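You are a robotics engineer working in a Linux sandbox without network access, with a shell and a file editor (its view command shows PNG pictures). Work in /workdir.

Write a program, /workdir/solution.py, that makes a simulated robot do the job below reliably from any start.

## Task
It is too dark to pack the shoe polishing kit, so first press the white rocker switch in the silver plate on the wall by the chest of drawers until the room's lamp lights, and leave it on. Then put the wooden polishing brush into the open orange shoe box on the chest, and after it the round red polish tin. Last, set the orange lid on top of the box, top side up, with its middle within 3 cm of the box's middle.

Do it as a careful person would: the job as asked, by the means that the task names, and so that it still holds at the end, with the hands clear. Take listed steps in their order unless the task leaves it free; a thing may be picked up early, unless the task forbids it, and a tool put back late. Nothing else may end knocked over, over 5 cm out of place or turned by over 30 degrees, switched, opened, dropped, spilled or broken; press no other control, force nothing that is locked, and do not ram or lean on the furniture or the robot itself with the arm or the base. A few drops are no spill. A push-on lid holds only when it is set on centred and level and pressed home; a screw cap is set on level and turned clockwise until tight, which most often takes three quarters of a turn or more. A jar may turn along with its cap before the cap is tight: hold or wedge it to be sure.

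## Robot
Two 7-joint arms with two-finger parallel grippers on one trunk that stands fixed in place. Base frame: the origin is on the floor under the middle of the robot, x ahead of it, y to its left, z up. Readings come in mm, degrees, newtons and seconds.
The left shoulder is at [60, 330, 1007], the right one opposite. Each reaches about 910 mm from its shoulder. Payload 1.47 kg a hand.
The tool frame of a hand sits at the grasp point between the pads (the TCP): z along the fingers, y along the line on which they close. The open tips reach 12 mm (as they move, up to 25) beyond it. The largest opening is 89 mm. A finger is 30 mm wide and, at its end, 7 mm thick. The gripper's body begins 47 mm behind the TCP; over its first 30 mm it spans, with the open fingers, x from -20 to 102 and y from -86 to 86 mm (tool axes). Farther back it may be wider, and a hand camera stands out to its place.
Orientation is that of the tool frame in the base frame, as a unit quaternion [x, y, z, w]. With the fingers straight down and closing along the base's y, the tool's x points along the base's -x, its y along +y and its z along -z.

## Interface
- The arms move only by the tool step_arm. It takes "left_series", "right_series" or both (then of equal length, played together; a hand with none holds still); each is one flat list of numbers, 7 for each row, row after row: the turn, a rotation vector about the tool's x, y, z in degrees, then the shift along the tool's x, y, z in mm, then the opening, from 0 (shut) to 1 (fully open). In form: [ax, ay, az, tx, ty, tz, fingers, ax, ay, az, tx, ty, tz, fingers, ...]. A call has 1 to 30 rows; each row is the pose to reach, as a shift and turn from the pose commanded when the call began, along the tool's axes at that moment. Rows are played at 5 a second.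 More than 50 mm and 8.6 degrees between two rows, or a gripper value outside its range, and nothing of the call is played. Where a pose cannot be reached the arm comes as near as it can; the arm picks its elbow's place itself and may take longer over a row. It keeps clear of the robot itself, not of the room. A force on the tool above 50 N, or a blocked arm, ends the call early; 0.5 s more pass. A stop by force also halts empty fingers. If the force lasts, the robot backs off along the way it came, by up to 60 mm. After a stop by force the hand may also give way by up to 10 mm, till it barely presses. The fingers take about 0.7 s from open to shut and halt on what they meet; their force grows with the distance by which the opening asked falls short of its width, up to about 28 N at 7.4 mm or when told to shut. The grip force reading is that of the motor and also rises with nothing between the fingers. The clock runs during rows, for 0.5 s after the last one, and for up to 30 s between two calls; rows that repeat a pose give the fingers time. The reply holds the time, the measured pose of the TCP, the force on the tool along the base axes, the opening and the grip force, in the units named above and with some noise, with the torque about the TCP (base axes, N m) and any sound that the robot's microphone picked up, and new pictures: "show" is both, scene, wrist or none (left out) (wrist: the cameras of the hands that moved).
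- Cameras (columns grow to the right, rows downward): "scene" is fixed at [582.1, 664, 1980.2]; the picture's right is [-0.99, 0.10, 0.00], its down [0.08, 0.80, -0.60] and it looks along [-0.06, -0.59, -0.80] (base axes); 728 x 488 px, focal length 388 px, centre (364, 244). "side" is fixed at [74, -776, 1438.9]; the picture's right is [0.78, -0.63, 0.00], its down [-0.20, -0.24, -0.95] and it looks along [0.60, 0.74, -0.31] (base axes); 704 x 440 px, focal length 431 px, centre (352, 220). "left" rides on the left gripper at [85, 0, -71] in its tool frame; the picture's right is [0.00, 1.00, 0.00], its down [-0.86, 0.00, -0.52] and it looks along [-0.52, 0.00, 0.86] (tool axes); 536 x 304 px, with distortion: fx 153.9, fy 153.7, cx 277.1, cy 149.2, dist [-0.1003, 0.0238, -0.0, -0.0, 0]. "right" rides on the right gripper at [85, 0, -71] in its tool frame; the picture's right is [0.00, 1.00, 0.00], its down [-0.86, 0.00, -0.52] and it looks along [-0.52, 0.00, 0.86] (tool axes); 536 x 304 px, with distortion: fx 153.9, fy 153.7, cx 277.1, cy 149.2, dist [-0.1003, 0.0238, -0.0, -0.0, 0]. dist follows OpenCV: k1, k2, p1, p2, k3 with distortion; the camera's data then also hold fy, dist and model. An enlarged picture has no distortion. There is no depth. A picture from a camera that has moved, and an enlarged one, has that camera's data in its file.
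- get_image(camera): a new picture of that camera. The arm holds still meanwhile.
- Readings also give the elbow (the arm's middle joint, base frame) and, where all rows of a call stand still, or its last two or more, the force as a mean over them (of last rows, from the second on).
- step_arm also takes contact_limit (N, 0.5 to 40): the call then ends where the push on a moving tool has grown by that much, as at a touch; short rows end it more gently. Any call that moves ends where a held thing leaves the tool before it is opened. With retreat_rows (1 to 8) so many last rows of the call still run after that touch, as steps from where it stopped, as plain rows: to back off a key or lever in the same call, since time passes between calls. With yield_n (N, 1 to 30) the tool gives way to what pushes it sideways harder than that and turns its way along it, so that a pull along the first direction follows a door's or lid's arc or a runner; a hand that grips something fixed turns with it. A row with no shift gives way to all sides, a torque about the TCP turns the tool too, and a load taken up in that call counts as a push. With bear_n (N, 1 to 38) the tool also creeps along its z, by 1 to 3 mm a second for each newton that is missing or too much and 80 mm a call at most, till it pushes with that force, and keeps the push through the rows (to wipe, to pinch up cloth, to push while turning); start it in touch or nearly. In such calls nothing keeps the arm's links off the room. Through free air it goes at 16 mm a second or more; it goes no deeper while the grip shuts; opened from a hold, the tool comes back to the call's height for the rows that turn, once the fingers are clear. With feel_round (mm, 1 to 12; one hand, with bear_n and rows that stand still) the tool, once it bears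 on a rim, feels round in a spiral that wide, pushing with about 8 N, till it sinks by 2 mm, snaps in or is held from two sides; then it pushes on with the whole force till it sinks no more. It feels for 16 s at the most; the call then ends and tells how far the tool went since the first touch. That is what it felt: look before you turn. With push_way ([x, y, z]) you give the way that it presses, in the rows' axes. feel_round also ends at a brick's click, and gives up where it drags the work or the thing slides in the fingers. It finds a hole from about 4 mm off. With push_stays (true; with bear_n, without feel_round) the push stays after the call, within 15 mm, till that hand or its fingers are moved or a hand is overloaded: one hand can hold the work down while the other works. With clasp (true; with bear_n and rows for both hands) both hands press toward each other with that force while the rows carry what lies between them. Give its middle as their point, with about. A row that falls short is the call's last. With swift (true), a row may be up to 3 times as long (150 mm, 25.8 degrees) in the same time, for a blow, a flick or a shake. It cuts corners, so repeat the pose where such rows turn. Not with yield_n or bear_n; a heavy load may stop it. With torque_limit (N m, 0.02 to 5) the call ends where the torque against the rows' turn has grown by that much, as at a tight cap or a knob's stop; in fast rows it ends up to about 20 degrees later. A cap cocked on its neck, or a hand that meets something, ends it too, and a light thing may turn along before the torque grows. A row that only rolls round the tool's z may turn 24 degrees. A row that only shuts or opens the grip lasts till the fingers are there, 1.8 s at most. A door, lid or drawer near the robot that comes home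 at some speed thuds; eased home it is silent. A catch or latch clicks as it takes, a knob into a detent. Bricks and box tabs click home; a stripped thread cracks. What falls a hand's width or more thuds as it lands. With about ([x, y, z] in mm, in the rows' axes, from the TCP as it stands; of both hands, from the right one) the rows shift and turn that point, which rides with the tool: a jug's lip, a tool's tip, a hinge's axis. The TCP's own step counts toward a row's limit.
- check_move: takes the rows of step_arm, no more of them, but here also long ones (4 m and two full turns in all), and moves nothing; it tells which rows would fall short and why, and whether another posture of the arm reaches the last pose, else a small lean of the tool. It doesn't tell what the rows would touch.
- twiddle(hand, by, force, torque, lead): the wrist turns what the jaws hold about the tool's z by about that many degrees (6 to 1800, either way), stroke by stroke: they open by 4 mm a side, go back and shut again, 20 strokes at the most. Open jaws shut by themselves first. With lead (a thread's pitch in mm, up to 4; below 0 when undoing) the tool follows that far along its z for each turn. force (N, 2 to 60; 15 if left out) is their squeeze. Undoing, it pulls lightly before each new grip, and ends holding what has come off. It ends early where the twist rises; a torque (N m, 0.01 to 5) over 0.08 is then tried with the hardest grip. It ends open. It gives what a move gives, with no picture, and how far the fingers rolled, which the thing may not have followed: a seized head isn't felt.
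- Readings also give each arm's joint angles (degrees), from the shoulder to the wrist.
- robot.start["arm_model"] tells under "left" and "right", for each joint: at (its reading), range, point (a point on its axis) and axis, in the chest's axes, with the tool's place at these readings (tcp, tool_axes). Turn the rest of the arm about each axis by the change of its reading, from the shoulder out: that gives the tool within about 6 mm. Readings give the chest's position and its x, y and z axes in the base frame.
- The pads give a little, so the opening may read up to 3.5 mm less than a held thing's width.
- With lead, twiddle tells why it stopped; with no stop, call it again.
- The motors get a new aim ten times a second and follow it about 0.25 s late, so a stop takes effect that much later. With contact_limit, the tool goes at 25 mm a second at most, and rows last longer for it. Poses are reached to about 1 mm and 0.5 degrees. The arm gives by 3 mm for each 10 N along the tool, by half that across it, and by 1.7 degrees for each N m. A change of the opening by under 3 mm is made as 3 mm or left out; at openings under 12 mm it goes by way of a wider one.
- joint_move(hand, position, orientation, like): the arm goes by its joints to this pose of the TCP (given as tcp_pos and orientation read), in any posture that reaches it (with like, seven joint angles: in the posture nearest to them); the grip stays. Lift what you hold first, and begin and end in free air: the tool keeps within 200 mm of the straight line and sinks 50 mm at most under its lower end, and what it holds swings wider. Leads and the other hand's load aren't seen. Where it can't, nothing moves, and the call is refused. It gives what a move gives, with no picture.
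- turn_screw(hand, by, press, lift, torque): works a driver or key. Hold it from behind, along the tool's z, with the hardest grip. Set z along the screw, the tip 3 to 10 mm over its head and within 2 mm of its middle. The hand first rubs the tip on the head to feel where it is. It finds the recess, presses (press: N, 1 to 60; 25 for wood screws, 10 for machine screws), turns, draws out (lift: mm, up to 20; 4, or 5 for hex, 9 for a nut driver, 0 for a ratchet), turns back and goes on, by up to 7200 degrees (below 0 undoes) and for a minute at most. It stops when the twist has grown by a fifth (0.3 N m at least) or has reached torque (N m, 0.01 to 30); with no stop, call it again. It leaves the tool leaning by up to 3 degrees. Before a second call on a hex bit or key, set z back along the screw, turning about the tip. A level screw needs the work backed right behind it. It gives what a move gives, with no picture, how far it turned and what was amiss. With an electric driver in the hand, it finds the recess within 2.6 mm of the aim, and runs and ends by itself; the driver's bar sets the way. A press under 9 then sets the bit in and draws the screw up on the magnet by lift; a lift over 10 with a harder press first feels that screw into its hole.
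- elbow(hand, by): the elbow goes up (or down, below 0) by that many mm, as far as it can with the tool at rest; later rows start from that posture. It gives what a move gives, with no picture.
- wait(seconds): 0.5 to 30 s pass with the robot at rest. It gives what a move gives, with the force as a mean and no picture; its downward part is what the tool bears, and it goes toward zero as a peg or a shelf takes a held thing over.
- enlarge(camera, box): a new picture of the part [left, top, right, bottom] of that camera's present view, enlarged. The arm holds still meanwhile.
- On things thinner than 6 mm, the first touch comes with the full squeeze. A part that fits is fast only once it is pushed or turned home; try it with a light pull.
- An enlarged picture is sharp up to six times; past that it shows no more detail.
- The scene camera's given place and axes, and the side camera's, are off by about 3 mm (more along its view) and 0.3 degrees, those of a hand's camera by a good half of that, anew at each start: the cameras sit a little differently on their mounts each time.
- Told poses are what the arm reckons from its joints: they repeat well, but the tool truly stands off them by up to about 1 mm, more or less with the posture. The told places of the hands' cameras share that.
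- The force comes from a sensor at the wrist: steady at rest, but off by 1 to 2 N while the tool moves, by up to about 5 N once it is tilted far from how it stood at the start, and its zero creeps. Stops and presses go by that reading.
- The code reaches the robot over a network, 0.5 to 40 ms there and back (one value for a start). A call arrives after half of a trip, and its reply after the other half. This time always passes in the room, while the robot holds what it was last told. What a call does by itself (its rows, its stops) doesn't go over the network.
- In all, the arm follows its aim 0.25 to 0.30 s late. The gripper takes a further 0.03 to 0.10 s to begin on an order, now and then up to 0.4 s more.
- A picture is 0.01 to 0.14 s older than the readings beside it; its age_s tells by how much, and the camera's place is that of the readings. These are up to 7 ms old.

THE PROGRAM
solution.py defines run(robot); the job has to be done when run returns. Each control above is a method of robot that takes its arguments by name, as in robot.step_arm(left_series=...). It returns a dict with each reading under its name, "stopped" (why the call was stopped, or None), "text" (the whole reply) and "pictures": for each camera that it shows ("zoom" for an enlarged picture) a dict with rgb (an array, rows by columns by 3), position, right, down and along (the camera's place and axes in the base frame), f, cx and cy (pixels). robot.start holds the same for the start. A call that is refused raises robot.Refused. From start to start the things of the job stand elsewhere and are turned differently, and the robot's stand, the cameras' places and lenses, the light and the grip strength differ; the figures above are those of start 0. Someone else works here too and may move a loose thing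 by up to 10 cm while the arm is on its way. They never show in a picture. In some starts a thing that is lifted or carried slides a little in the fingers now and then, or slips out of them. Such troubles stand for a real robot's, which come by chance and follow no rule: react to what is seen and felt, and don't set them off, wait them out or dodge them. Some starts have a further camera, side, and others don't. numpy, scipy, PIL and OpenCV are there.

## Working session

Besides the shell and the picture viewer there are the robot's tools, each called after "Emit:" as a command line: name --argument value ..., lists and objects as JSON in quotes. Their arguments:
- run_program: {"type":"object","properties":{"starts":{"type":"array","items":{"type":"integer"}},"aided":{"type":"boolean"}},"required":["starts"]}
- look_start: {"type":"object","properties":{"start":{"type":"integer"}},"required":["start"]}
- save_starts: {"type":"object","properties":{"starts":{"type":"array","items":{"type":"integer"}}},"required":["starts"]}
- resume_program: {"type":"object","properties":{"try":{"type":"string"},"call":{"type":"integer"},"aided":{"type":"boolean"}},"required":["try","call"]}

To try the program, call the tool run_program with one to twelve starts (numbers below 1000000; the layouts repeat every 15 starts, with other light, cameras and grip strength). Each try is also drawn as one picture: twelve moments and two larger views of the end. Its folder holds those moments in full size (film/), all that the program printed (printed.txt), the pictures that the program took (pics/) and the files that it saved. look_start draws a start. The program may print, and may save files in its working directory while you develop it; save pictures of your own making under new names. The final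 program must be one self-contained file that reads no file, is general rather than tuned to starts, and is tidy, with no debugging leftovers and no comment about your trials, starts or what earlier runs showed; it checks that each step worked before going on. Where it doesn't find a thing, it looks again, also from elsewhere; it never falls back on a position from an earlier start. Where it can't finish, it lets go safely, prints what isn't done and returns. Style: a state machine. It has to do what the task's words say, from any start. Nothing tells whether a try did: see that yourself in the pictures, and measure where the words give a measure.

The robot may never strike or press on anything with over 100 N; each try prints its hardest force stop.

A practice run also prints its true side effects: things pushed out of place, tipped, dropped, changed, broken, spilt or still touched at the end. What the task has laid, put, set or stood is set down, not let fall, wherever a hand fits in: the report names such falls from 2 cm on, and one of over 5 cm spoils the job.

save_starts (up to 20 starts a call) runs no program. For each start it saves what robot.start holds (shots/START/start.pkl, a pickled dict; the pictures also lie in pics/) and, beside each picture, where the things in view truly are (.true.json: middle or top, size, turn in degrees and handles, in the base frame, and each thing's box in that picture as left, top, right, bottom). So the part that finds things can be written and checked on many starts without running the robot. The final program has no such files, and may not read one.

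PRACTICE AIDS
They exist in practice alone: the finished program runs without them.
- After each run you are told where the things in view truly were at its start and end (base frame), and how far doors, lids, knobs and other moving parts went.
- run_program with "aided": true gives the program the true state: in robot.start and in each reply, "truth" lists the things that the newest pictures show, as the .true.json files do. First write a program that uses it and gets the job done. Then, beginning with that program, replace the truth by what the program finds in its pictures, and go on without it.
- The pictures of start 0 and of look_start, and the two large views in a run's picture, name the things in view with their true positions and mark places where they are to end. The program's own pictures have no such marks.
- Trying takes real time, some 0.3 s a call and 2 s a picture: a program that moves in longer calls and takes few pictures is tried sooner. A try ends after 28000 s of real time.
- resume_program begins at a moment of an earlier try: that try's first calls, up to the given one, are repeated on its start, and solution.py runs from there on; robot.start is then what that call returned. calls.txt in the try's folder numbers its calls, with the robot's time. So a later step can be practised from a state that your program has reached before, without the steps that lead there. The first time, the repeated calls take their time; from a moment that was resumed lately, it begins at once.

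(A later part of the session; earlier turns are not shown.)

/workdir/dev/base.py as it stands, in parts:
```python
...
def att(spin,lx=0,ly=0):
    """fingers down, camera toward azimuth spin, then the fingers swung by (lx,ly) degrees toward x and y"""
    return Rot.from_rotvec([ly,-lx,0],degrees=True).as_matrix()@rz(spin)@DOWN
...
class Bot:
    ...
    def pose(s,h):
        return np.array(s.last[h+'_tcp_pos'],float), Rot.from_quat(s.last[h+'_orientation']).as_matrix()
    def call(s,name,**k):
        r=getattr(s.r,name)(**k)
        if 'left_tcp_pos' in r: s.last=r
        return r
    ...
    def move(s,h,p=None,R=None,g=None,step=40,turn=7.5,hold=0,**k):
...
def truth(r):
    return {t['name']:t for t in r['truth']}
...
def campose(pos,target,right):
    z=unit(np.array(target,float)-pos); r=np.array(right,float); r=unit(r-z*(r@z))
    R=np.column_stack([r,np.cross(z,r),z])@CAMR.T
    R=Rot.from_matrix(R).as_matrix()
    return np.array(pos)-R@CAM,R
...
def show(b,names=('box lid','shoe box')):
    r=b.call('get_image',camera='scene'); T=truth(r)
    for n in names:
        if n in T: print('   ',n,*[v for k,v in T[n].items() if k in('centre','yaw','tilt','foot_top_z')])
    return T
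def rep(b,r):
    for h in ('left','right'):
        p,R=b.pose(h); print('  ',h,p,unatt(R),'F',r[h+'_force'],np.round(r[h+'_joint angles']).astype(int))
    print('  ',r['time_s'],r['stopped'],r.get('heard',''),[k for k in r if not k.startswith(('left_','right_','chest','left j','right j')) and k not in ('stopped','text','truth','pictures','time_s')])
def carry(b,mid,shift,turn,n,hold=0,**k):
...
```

View /workdir/m.png

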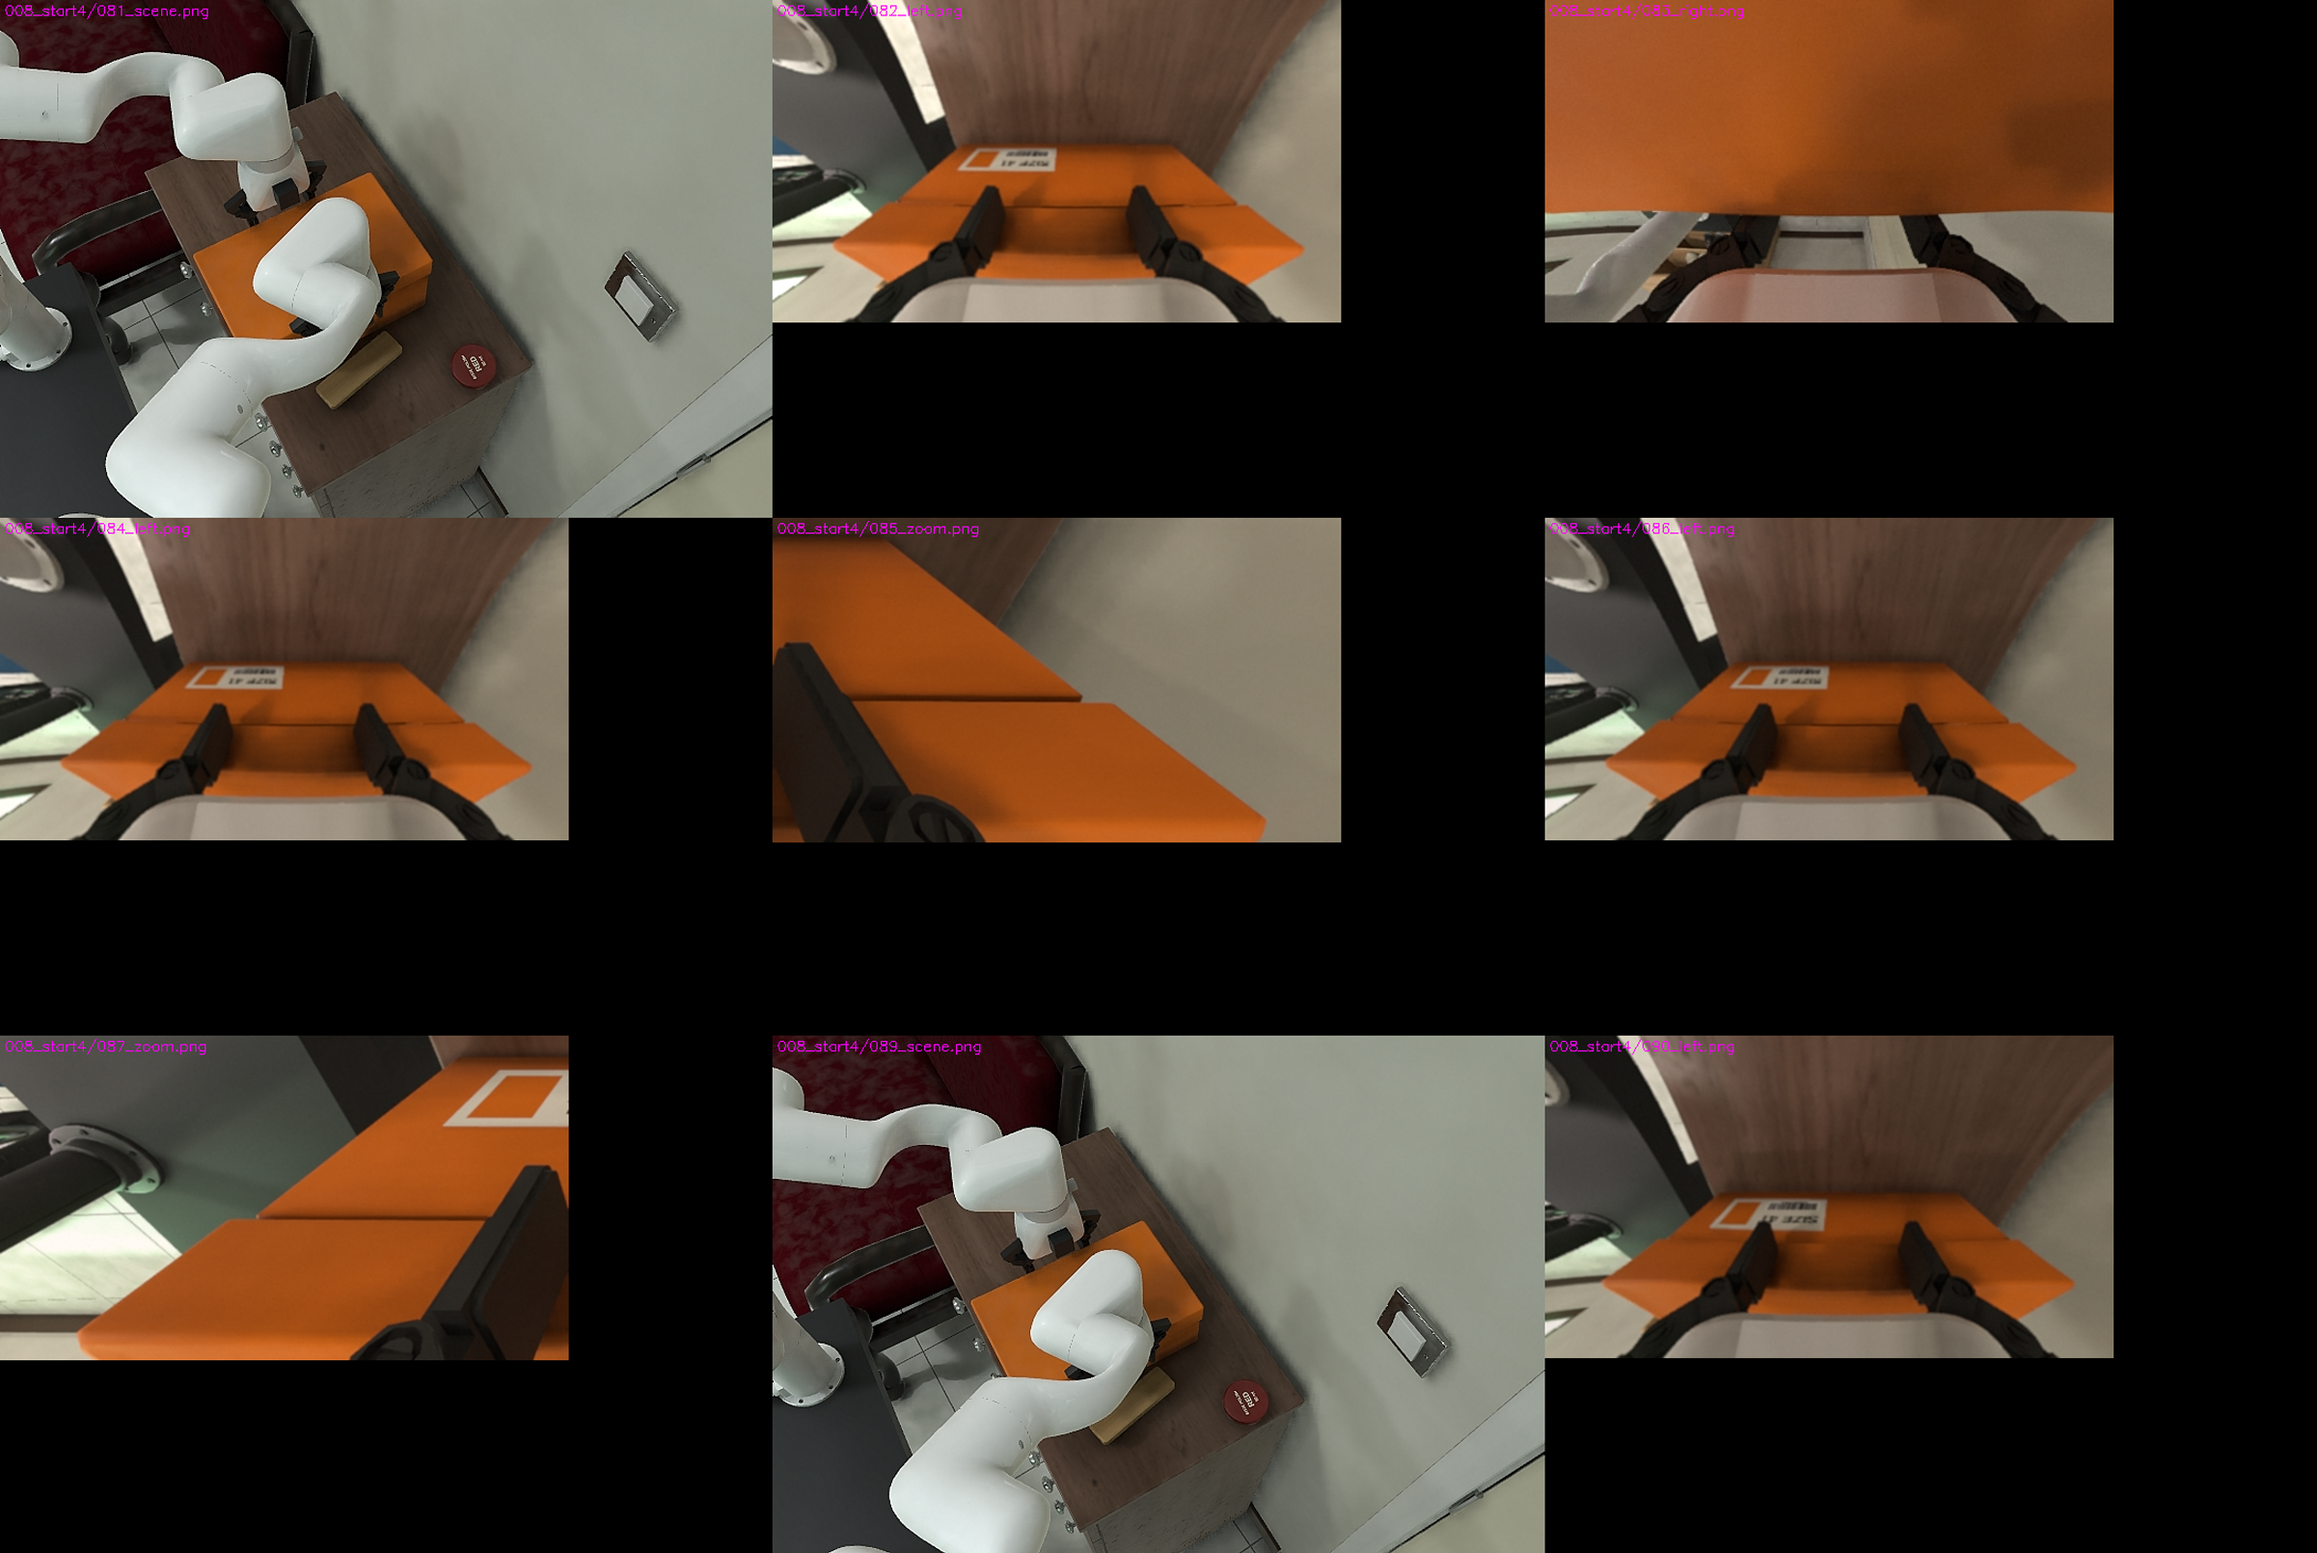

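```bash
cd /workdir; tail -12 runs/008_start4/calls.txt; cat > dev/e6.py <<'E'
def run(robot):
    b=Bot(robot)
    b.call('wait',seconds=.5)
    mid=lambda:(b.pose('left')[0]+b.pose('right')[0])/2
    m0=mid()
    for d in [(1.5,0),(2.5,0),(3.5,0),(-1,0),(-2,0),(-3,0),(0,1.5),(0,2.5),(0,3.5),(0,-1.5),(0,-2.5),(0,-3.5)]:
        print('=====',d)
        carry(b,mid(),m0+[*d,0]-mid(),0,2,clasp=True,bear_n=6)
        r=carry(b,mid(),[0,0,-16],0,5,clasp=True,bear_n=6,contact_limit=3)
        print('RES',d,mid()-m0,bool(r['stopped'])); show(b)
        carry(b,mid(),[0,0,0],0,4,clasp=True,bear_n=6)
        carry(b,mid(),[0,0,m0[2]-mid()[2]],0,3,clasp=True,bear_n=6)
E
cat dev/base.py dev/e6.py > solution.py
```

```text
64 85.1 s get_image
65 86.3 s step_arm
66 86.3 s get_image
67 86.3 s get_image
68 86.3 s get_image
69 86.3 s get_image
70 86.3 s enlarge
71 86.3 s get_image
72 86.3 s enlarge
73 89.5 s step_arm
74 89.6 s get_image
75 89.6 s get_image
```

Emit:
resume_program --try "008_start4" --call 66 --aided true

```text
start 4: the program ran to its end; ended at 148 s after 61 calls; force stops 0; side effects: shoe box/cap is still touched; picture: runs/009_start4/film.png
truly, at the start (base frame, mm): light switch rocker middle [786.0, -280.0, 1243.0], turned to -7.0 degrees (shut -7.0, open 7.0); black polishing brush middle [531.0, -73.0, 878.0], turned 12.0 degrees; shoe box middle [536.0, 80.0, 918.0], turned -180.0 degrees; sealed shoe polish tin middle [697.0, -156.0, 871.0], turned 85.0 degrees; box lid middle [536.0, 370.0, 878.0], turned 90.0 degrees
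truly, at the end (base frame, mm): light switch rocker middle [786.0, -280.0, 1243.0], turned to 7.0 degrees (shut -7.0, open 7.0); black polishing brush middle [531.0, -73.0, 878.0], turned 12.0 degrees; shoe box middle [535.0, 76.0, 918.0], turned -180.0 degrees; sealed shoe polish tin middle [697.0, -156.0, 871.0], turned 85.0 degrees; box lid middle [535.0, 76.0, 980.0], turned 0.0 degrees; top chest drawer middle [514.0, 150.0, 733.0], slid to 0.0 (shut 0.0, open 313.0); second chest drawer middle [514.0, 150.0, 555.0], slid to 0.0 (shut 0.0, open 313.0)
truly, parts that move: light switch rocker turns from -7 (shut) to 7 (open) degrees: -7 at the start, -7 to 7 on the way, 7 at the end; top chest drawer slides from 0 (shut) to 313 (open) mm: 0 at the start, 0 to 0 on the way, 0 at the end; second chest drawer slides from 0 (shut) to 313 (open) mm: 0 at the start, 0 to 0 on the way, 0 at the end
 0.0 1 [945.0, 985.0]
    shoe box [536.0, 78.0, 918.0] -180.0 0 [860.0, 976.0]
   left [535.7 192.9 983.9] [90.2 -0.1  0.2] F [0.2, 5.9, -0.1] [  4   4  13 109  -1  67 107]
   right [534.9 -36.3 983. ] [90.2 -0.2 -0.4] F [0.2, -6.1, 0.5] [ 26  17   7  93  -2  71 -57]
   136.6 None  []
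   left [535.7 192.8 999.5] [90.3 -0.2  0.1] F [0.6, 5.5, -0.9] [  4   4  13 107  -1  69 107]
   right [535.4 -36.1 999.4] [90.2 -0.2 -0.3] F [-0.6, -5.9, -0.1] [ 26  17   7  90  -2  73 -57]
   137.7 None  []
===== (0, -2.5)
   left [535.8 191.8 999.8] [90.3 -0.2  0.2] F [0.2, 6.1, -0.7] [  4   4  13 107  -1  70 107]
   right [535.7 -37.2 998.8] [90.2 -0.2 -0.4] F [0.1, -6.0, -0.1] [ 26  17   7  90  -2  73 -57]
   138.7 None  []
   left [536.1 192.  984.4] [90.2 -0.2  0.2] F [-0.1, 6.3, -0.3] [  4   5  13 109  -1  67 107]
   right [535.3 -37.1 983.7] [90.  -0.2 -0.4] F [0.5, -6.2, 0.3] [ 26  17   7  93  -2  71 -57]
   140.2 None  []
RES (0, -2.5) [  0.   -2.2 -15.4] False
    box lid [536.0, 77.0, 965.0] 0.0 1 [945.0, 986.0]
    shoe box [536.0, 77.0, 918.0] -180.0 0 [860.0, 976.0]
   left [535.8 191.8 984.1] [90.3 -0.1  0.2] F [0.4, 5.4, -0.3] [  4   4  13 109  -1  67 107]
   right [535.2 -37.5 982.8] [90.1 -0.2 -0.3] F [-0.2, -4.8, 0.5] [ 26  17   7  93  -2  71 -57]
   141.6 None  []
   left [ 536.1  191.6 1000.2] [90.3 -0.2  0.2] F [0.4, 6.0, -0.7] [  4   4  13 107  -1  70 107]
   right [535.6 -37.3 998.7] [90.2 -0.2 -0.4] F [-0.2, -5.7, -0.2] [ 26  17   7  90  -2  73 -57]
   142.8 None  []
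===== (0, -3.5)
   left [ 535.8  190.7 1000.4] [90.3 -0.2  0.2] F [0.2, 6.3, -0.6] [  4   4  13 107  -1  70 107]
   right [535.  -38.4 999. ] [90.2 -0.2 -0.4] F [-0.1, -6.4, 0.1] [ 26  16   7  91  -2  73 -57]
   143.7 None  []
   left [536.  191.  984.1] [90.2 -0.2  0.2] F [0.4, 6.4, -0.2] [  4   5  13 109  -1  67 108]
   right [535.1 -38.3 983.2] [90.  -0.2 -0.4] F [0.1, -6.5, 0.1] [ 26  17   7  93  -2  71 -57]
   145.3 None  []
RES (0, -3.5) [ -0.2  -3.3 -15.8] False
    box lid [535.0, 76.0, 965.0] 0.0 1 [944.0, 985.0]
    shoe box [536.0, 76.0, 918.0] -180.0 0 [860.0, 976.0]
   left [535.5 190.9 983.8] [90.2 -0.2  0.2] F [0.5, 5.7, -0.2] [  4   5  13 109  -1  67 107]
   right [534.7 -38.3 983.5] [90.2 -0.2 -0.4] F [0.0, -5.9, 0.0] [ 26  17   7  93  -2  71 -57]
   146.7 None  []
   left [535.6 190.5 999.4] [90.3 -0.2  0.2] F [0.3, 6.1, -0.6] [  4   4  13 107  -1  69 107]
   right [535.  -38.6 999.1] [90.2 -0.2 -0.4] F [0.0, -5.7, 0.2] [ 26  16   7  91  -2  73 -57]
   147.8 None  []
```

```bash
cd /workdir; grep -A2 RES runs/009_start4/printed.txt
```

```text
RES (1.5, 0) [ 1.8 -0.  -8.2] True
    box lid [537.0, 80.0, 977.0] 0.0 4 [946.0, 1007.0]
    shoe box [536.0, 80.0, 918.0] -180.0 0 [860.0, 976.0]
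--
RES (2.5, 0) [  2.6   0.2 -15.5] False
    box lid [538.0, 80.0, 965.0] 0.0 1 [944.0, 986.0]
    shoe box [539.0, 80.0, 918.0] -180.0 0 [860.0, 976.0]
--
RES (3.5, 0) [  3.5   0.  -15.6] False
    box lid [539.0, 79.0, 965.0] 0.0 1 [944.0, 986.0]
    shoe box [539.0, 79.0, 918.0] -180.0 0 [860.0, 976.0]
--
RES (-1, 0) [ -0.7  -0.1 -15.8] False
    box lid [535.0, 79.0, 965.0] 0.0 1 [944.0, 986.0]
    shoe box [535.0, 79.0, 918.0] -180.0 0 [860.0, 976.0]
--
RES (-2, 0) [ -1.4   0.2 -15.5] False
    box lid [534.0, 80.0, 965.0] 0.0 1 [944.0, 986.0]
    shoe box [534.0, 79.0, 918.0] -180.0 0 [860.0, 976.0]
--
RES (-3, 0) [ -2.7   0.  -15.6] False
    box lid [533.0, 80.0, 965.0] 0.0 1 [944.0, 986.0]
    shoe box [533.0, 79.0, 918.0] -180.0 0 [860.0, 976.0]
--
RES (0, 1.5) [  0.8   1.6 -15.3] False
    box lid [536.0, 81.0, 965.0] 0.0 1 [945.0, 986.0]
    shoe box [535.0, 81.0, 918.0] -180.0 0 [860.0, 976.0]
--
RES (0, 2.5) [ -0.2   2.7 -15.7] False
    box lid [535.0, 82.0, 965.0] 0.0 1 [945.0, 986.0]
    shoe box [535.0, 82.0, 918.0] -180.0 0 [860.0, 976.0]
--
RES (0, 3.5) [ -0.2   3.4 -15.7] False
    box lid [535.0, 83.0, 965.0] 0.0 1 [945.0, 986.0]
    shoe box [536.0, 83.0, 918.0] -180.0 0 [860.0, 976.0]
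--
RES (0, -1.5) [ -0.2  -1.7 -15.8] False
    box lid [535.0, 78.0, 965.0] 0.0 1 [945.0, 985.0]
    shoe box [536.0, 78.0, 918.0] -180.0 0 [860.0, 976.0]
--
RES (0, -2.5) [  0.   -2.2 -15.4] False
    box lid [536.0, 77.0, 965.0] 0.0 1 [945.0, 986.0]
    shoe box [536.0, 77.0, 918.0] -180.0 0 [860.0, 976.0]
--
RES (0, -3.5) [ -0.2  -3.3 -15.8] False
    box lid [535.0, 76.0, 965.0] 0.0 1 [944.0, 985.0]
    shoe box [536.0, 76.0, 918.0] -180.0 0 [860.0, 976.0]
```

```bash
cd /workdir; cat >> dev/base.py <<'E'
def rigid(b,steps,**k):
    """steps: list of (pivot, shift, rotvec deg), all from the present pose"""
    pr,Rr=b.pose('right'); pl,Rl=b.pose('left'); mid=(pr+pl)/2
    rows={}
    for h in ('left','right'):
        p,R=b.pose(h); rr=[]
        for piv,sh,rv in steps:
            Q=Rot.from_rotvec(rv,degrees=True); d=Q.apply(mid-piv)+piv+sh-mid
            rr+=list(R.T@np.array(rv,float))+list(R.T@d)+[b.grip[h]]
        rows[h+'_series']=[float(x) for x in rr]
    r=b.call('step_arm',**rows,about=[float(x) for x in Rr.T@(mid-pr)],clasp=True,bear_n=6,**k); rep(b,r); return r
E
cat > dev/e6.py <<'E'
def run(robot):
    b=Bot(robot)
    b.call('wait',seconds=.5)
    mid=lambda:(b.pose('left')[0]+b.pose('right')[0])/2
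    for d in [(2,0,0),(-2,0,0),(0,2,0),(0,-2,0),(0,0,.7),(0,0,-.7),(2,2,.5),(-2,-2,-.5),(2,-2,-.5),(-2,2,.5),(-2,-2,.5),(2,2,-.5)]:
        print('=====',d)
        m0=mid()
        rigid(b,[(m0,np.array([d[0],d[1],0.]),[0,0,d[2]])]*2)
        m0=mid(); corner=m0+[156,96,-18]   # rim bottom 5 above the box
        tilt=np.array([-3.,2,0]); out=np.array([3.5,3.5,0])
        st=[]
        for f in (.5,1,1): st.append((corner,out*f,tilt*f))
        for z in (-4,-8,-11,-11): st.append((corner,out+[0,0,z],tilt))
        for f in (.5,0,-.5,-.5): st.append((corner,out*f+[0,0,-11],tilt))
        for f in (.2,.4,.6,.8,1): st.append((corner,out*(-.5-.2*f)+[0,0,-11-f],tilt*[1,1-f,1]))
        for f in (.2,.4,.6,.8,1): st.append((corner,out*(-.7-.15*f)+[0,0,-12-f],tilt*[1-f,0,1]))
        for z in (-16,-19,-19): st.append((corner,out*-.85+[0,0,z],tilt*0))
        r=rigid(b,st)
        print('RES',d,mid()-m0,r['left_force'],r['right_force']); show(b)
        carry(b,mid(),[0,0,m0[2]-mid()[2]],0,5,clasp=True,bear_n=6); show(b)
E
cat dev/base.py dev/e6.py > solution.py
```

```text
(no output)
```

Emit:
resume_program --try "008_start4" --call 66 --aided true

```text
start 4: the program ran to its end; ended at 182 s after 61 calls; force stops 0; side effects: shoe box was pushed out of place; shoe box/cap is still touched; picture: runs/010_start4/film.png
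truly, at the start (base frame, mm): light switch rocker middle [786.0, -280.0, 1243.0], turned to -7.0 degrees (shut -7.0, open 7.0); black polishing brush middle [531.0, -73.0, 878.0], turned 12.0 degrees; shoe box middle [536.0, 80.0, 918.0], turned -180.0 degrees; sealed shoe polish tin middle [697.0, -156.0, 871.0], turned 85.0 degrees; box lid middle [536.0, 370.0, 878.0], turned 90.0 degrees
truly, at the end (base frame, mm): light switch rocker middle [786.0, -280.0, 1243.0], turned to 7.0 degrees (shut -7.0, open 7.0); black polishing brush middle [531.0, -81.0, 878.0], turned 6.0 degrees; shoe box middle [500.0, 44.0, 918.0], turned -180.0 degrees; sealed shoe polish tin middle [697.0, -156.0, 871.0], turned 85.0 degrees; box lid middle [500.0, 44.0, 998.0], turned 0.0 degrees; top chest drawer middle [514.0, 150.0, 733.0], slid to 0.0 (shut 0.0, open 313.0); second chest drawer middle [514.0, 150.0, 555.0], slid to 0.0 (shut 0.0, open 313.0)
truly, parts that move: light switch rocker turns from -7 (shut) to 7 (open) degrees: -7 at the start, -7 to 7 on the way, 7 at the end; top chest drawer slides from 0 (shut) to 313 (open) mm: 0 at the start, 0 to 0 on the way, 0 at the end; second chest drawer slides from 0 (shut) to 313 (open) mm: 0 at the start, 0 to 0 on the way, 0 at the end
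ight [505.  -64.4 978.4] [90.1 -0.2 -0.2] F [0.2, -5.9, 0.3] [ 23   9   8 104  -2  67 -58]
   164.8 None  []
RES (-2, 2, 0.5) [ -3.3  -2.7 -18.9] [0.0, 6.3, -0.8] [0.2, -5.9, 0.3]
    box lid [505.0, 50.0, 978.0] 0.0 0 [960.0, 997.0]
    shoe box [506.0, 50.0, 918.0] -180.0 0 [860.0, 976.0]
   left [506.  164.6 997.7] [90.2  0.   0. ] F [0.2, 6.0, -0.6] [  6   0  14 112   0  68 111]
   right [505.  -64.7 997.5] [90.1  0.  -0.2] F [0.5, -5.7, 0.1] [ 23   8   8 102  -2  70 -58]
   166.4 None  []
    box lid [505.0, 50.0, 997.0] 0.0 0 [979.0, 1016.0]
    shoe box [506.0, 50.0, 918.0] -180.0 0 [860.0, 976.0]
===== (-2, -2, 0.5)
   left [503.6 162.6 998.3] [90.6  0.   0. ] F [-0.2, 6.2, -0.7] [  6   0  15 112   0  68 111]
   right [503.9 -66.4 997.9] [90.5 -0.1 -0.2] F [0.3, -6.2, -0.2] [ 23   8   8 102  -1  70 -59]
   167.3 None  []
   left [500.2 159.6 978.4] [90.6 -0.2  0.1] F [-0.1, 6.0, -0.1] [  6   0  15 115   0  65 112]
   right [500.7 -69.2 978.1] [90.5 -0.2 -0.1] F [0.3, -5.9, 0.1] [ 23   8   8 106  -1  67 -59]
   172.7 None  []
RES (-2, -2, 0.5) [ -3.3  -2.9 -19.8] [-0.1, 6.0, -0.1] [0.3, -5.9, 0.1]
    box lid [500.0, 45.0, 978.0] 1.0 0 [959.0, 997.0]
    shoe box [501.0, 46.0, 918.0] -180.0 0 [860.0, 976.0]
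   left [500.9 160.  998.8] [90.6 -0.1  0.1] F [-0.3, 5.6, -0.6] [  6   0  15 112   0  68 112]
   right [500.8 -69.  997.7] [90.5 -0.2 -0.1] F [0.5, -5.5, -0.2] [ 23   7   8 103  -1  70 -59]
   174.3 None  []
    box lid [501.0, 45.0, 998.0] 1.0 0 [979.0, 1017.0]
    shoe box [500.0, 45.0, 918.0] -179.0 0 [860.0, 976.0]
===== (2, 2, -0.5)
   left [503.7 161.7 998.8] [90.2 -0.2  0.1] F [-0.1, 6.5, -0.4] [  6   0  15 112   0  69 111]
   right [501.8 -67.3 998.4] [90.  -0.3  0. ] F [0.6, -6.5, -0.1] [ 23   8   8 103  -1  70 -58]
   175.3 None  []
   left [501.2 158.8 979.2] [90.  -0.1 -0.1] F [-0.7, 6.1, -0.3] [  6   0  15 114   0  65 111]
   right [498.7 -70.2 979.9] [89.8 -0.1 -0.2] F [0.7, -5.8, -0.2] [ 22   8   9 106  -1  67 -58]
   180.6 None  []
RES (2, 2, -0.5) [ -2.8  -2.9 -19. ] [-0.7, 6.1, -0.3] [0.7, -5.8, -0.2]
    box lid [500.0, 44.0, 979.0] 0.0 0 [961.0, 998.0]
    shoe box [500.0, 44.0, 918.0] -180.0 0 [860.0, 976.0]
   left [501.1 158.8 998.6] [90.2 -0.2 -0. ] F [-0.2, 6.2, -0.9] [  6   0  15 112   0  68 111]
   right [499.4 -70.4 997.9] [89.8 -0.1 -0.2] F [0.3, -5.8, -0.1] [ 22   7   9 104  -1  70 -58]
   182.2 None  []
    box lid [500.0, 44.0, 998.0] 0.0 0 [980.0, 1016.0]
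    shoe box [500.0, 44.0, 918.0] -180.0 0 [860.0, 976.0]
```

```bash
cd /workdir; grep -E "RES|box" runs/010_start4/printed.txt
```

```text
RES (2, 0, 0) [ -2.7  -3.4 -18.9] [-0.5, 6.2, -0.2] [0.3, -5.8, 0.0]
    box lid [535.0, 77.0, 980.0] 0.0 1 [959.0, 1000.0]
    shoe box [535.0, 77.0, 918.0] 180.0 0 [860.0, 976.0]
    box lid [535.0, 76.0, 998.0] 0.0 1 [978.0, 1019.0]
    shoe box [535.0, 77.0, 918.0] 180.0 0 [860.0, 976.0]
RES (-2, 0, 0) [ -3.   -2.7 -18.5] [-0.4, 5.9, -0.4] [1.1, -5.9, 0.2]
    box lid [530.0, 74.0, 980.0] 0.0 1 [960.0, 1000.0]
    shoe box [531.0, 74.0, 918.0] 180.0 0 [860.0, 976.0]
    box lid [530.0, 73.0, 998.0] 0.0 1 [979.0, 1018.0]
    shoe box [530.0, 74.0, 918.0] 180.0 0 [860.0, 976.0]
RES (0, 2, 0) [ -3.5  -2.4 -19.1] [-0.6, 6.1, -0.5] [0.8, -5.8, 0.0]
    box lid [527.0, 73.0, 980.0] 0.0 0 [962.0, 998.0]
    shoe box [527.0, 73.0, 918.0] -180.0 0 [860.0, 976.0]
    box lid [527.0, 73.0, 998.0] 0.0 0 [980.0, 1017.0]
    shoe box [527.0, 73.0, 918.0] 180.0 0 [860.0, 976.0]
RES (0, -2, 0) [ -3.2  -2.7 -18.8] [-0.1, 6.4, -0.3] [0.7, -6.3, 0.2]
    box lid [524.0, 68.0, 980.0] 0.0 0 [961.0, 999.0]
    shoe box [524.0, 69.0, 918.0] 180.0 0 [860.0, 976.0]
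    box lid [523.0, 67.0, 998.0] 0.0 0 [979.0, 1017.0]
    shoe box [524.0, 68.0, 918.0] 180.0 0 [860.0, 976.0]
RES (0, 0, 0.7) [ -3.   -3.4 -18.6] [-0.3, 6.3, -0.1] [0.6, -6.3, 0.1]
    box lid [521.0, 64.0, 980.0] 1.0 0 [961.0, 998.0]
    shoe box [521.0, 65.0, 918.0] -179.0 0 [860.0, 976.0]
    box lid [521.0, 65.0, 998.0] 1.0 0 [980.0, 1016.0]
    shoe box [521.0, 65.0, 918.0] -179.0 0 [860.0, 976.0]
RES (0, 0, -0.7) [ -2.5  -2.8 -19. ] [-0.3, 6.1, -0.2] [0.4, -6.0, 0.1]
    box lid [518.0, 62.0, 979.0] 0.0 0 [961.0, 998.0]
    shoe box [519.0, 62.0, 918.0] -180.0 0 [860.0, 976.0]
    box lid [518.0, 62.0, 998.0] 0.0 0 [980.0, 1017.0]
    shoe box [518.0, 62.0, 918.0] -180.0 0 [860.0, 976.0]
RES (2, 2, 0.5) [ -2.8  -2.7 -18.9] [0.0, 6.0, -0.2] [0.2, -5.6, -0.3]
    box lid [517.0, 61.0, 979.0] 1.0 0 [960.0, 998.0]
    shoe box [517.0, 61.0, 918.0] -179.0 0 [860.0, 976.0]
    box lid [516.0, 61.0, 998.0] 1.0 0 [979.0, 1017.0]
    shoe box [517.0, 61.0, 918.0] -179.0 0 [860.0, 976.0]
RES (-2, -2, -0.5) [ -3.4  -3.3 -19. ] [-0.3, 6.6, -0.4] [0.8, -5.7, 0.2]
    box lid [512.0, 55.0, 979.0] 0.0 0 [960.0, 998.0]
    shoe box [512.0, 56.0, 918.0] -180.0 0 [860.0, 976.0]
    box lid [511.0, 56.0, 998.0] 0.0 0 [978.0, 1017.0]
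    shoe box [512.0, 56.0, 918.0] -180.0 0 [860.0, 976.0]
RES (2, -2, -0.5) [ -2.7  -3.  -18.7] [-0.1, 6.6, -0.2] [0.3, -5.9, 0.1]
    box lid [511.0, 51.0, 979.0] 0.0 0 [960.0, 998.0]
    shoe box [511.0, 52.0, 918.0] 180.0 0 [860.0, 976.0]
    box lid [511.0, 51.0, 997.0] 0.0 0 [979.0, 1016.0]
    shoe box [510.0, 52.0, 918.0] 180.0 0 [860.0, 976.0]
RES (-2, 2, 0.5) [ -3.3  -2.7 -18.9] [0.0, 6.3, -0.8] [0.2, -5.9, 0.3]
    box lid [505.0, 50.0, 978.0] 0.0 0 [960.0, 997.0]
    shoe box [506.0, 50.0, 918.0] -180.0 0 [860.0, 976.0]
    box lid [505.0, 50.0, 997.0] 0.0 0 [979.0, 1016.0]
    shoe box [506.0, 50.0, 918.0] -180.0 0 [860.0, 976.0]
RES (-2, -2, 0.5) [ -3.3  -2.9 -19.8] [-0.1, 6.0, -0.1] [0.3, -5.9, 0.1]
    box lid [500.0, 45.0, 978.0] 1.0 0 [959.0, 997.0]
    shoe box [501.0, 46.0, 918.0] -180.0 0 [860.0, 976.0]
    box lid [501.0, 45.0, 998.0] 1.0 0 [979.0, 1017.0]
    shoe box [500.0, 45.0, 918.0] -179.0 0 [860.0, 976.0]
RES (2, 2, -0.5) [ -2.8  -2.9 -19. ] [-0.7, 6.1, -0.3] [0.7, -5.8, -0.2]
    box lid [500.0, 44.0, 979.0] 0.0 0 [961.0, 998.0]
    shoe box [500.0, 44.0, 918.0] -180.0 0 [860.0, 976.0]
    box lid [500.0, 44.0, 998.0] 0.0 0 [980.0, 1016.0]
    shoe box [500.0, 44.0, 918.0] -180.0 0 [860.0, 976.0]
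```

```bash
cd /workdir; cat > dev/e7.py <<'E'
def run(robot):
    b=Bot(robot)
    T=truth(robot.start)
    sw=np.array(T['light switch rocker']['centre'])
    D={'T':T}
    def shot(h,name,pt=None,half=0):
        D[name]=b.call('get_image',camera=h)['pictures'][h]
        if pt is not None:
            c=D[name]; d=np.array(pt)-c['position']; z=d@c['along']
            x,y=d@c['right']/z,d@c['down']/z
            r2=x*x+y*y; f=1+c['dist'][0]*r2+c['dist'][1]*r2*r2; x*=f;y*=f
            u,v=c['cx']+c['f']*x,c['cy']+c['f']*y; hh=half*c['f']/z
            D[name+'_z']=b.call('enlarge',camera=h,box=[int(max(0,u-hh)),int(max(0,v-hh)),int(min(536,u+hh)),int(min(304,v+hh))])['pictures']['zoom']
    b.move('right',[400,-330,1300],att(0))
    b.move('right',[430,-330,1300],att(0,85)); shot('right','sw1',sw,70)
    R=att(0,65)
    b.move('right',sw+[-170,0,0],R); shot('right','sw2',sw,70)
    b.move('right',sw+[-50,0,-20],R,g=0)
    b.move('right',sw+[-15,0,-20],R,step=3,contact_limit=8)
    b.move('right',sw+[-170,0,0],R,g=1); shot('right','sw3')
    def look(h,pos):
        b.move(h,*campose(np.array(pos,float),np.array(pos)-[0,0,100],[0,-1,0]))
    look('right',[380,-130,1330]); shot('right','over')
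    b.move('left',[350,400,1280],att(0))
    box,lid,br,tin=[np.array(T[n]['centre']) for n in ('shoe box','box lid','black polishing brush','sealed shoe polish tin')]
    look('right',box+[-100,0,370]); shot('right','box',box+[0,0,58],175)
    look('right',br+[-40,0,300]); shot('right','brush',br,100)
    look('right',tin+[-90,0,300]); shot('right','tin',tin,70)
    look('left',lid+[-60,30,350]); shot('left','lid',lid,150)
    pickle.dump(D,open('data.pkl','wb'))
E
cat dev/base.py dev/e7.py > solution.py
```

```text
(no output)
```

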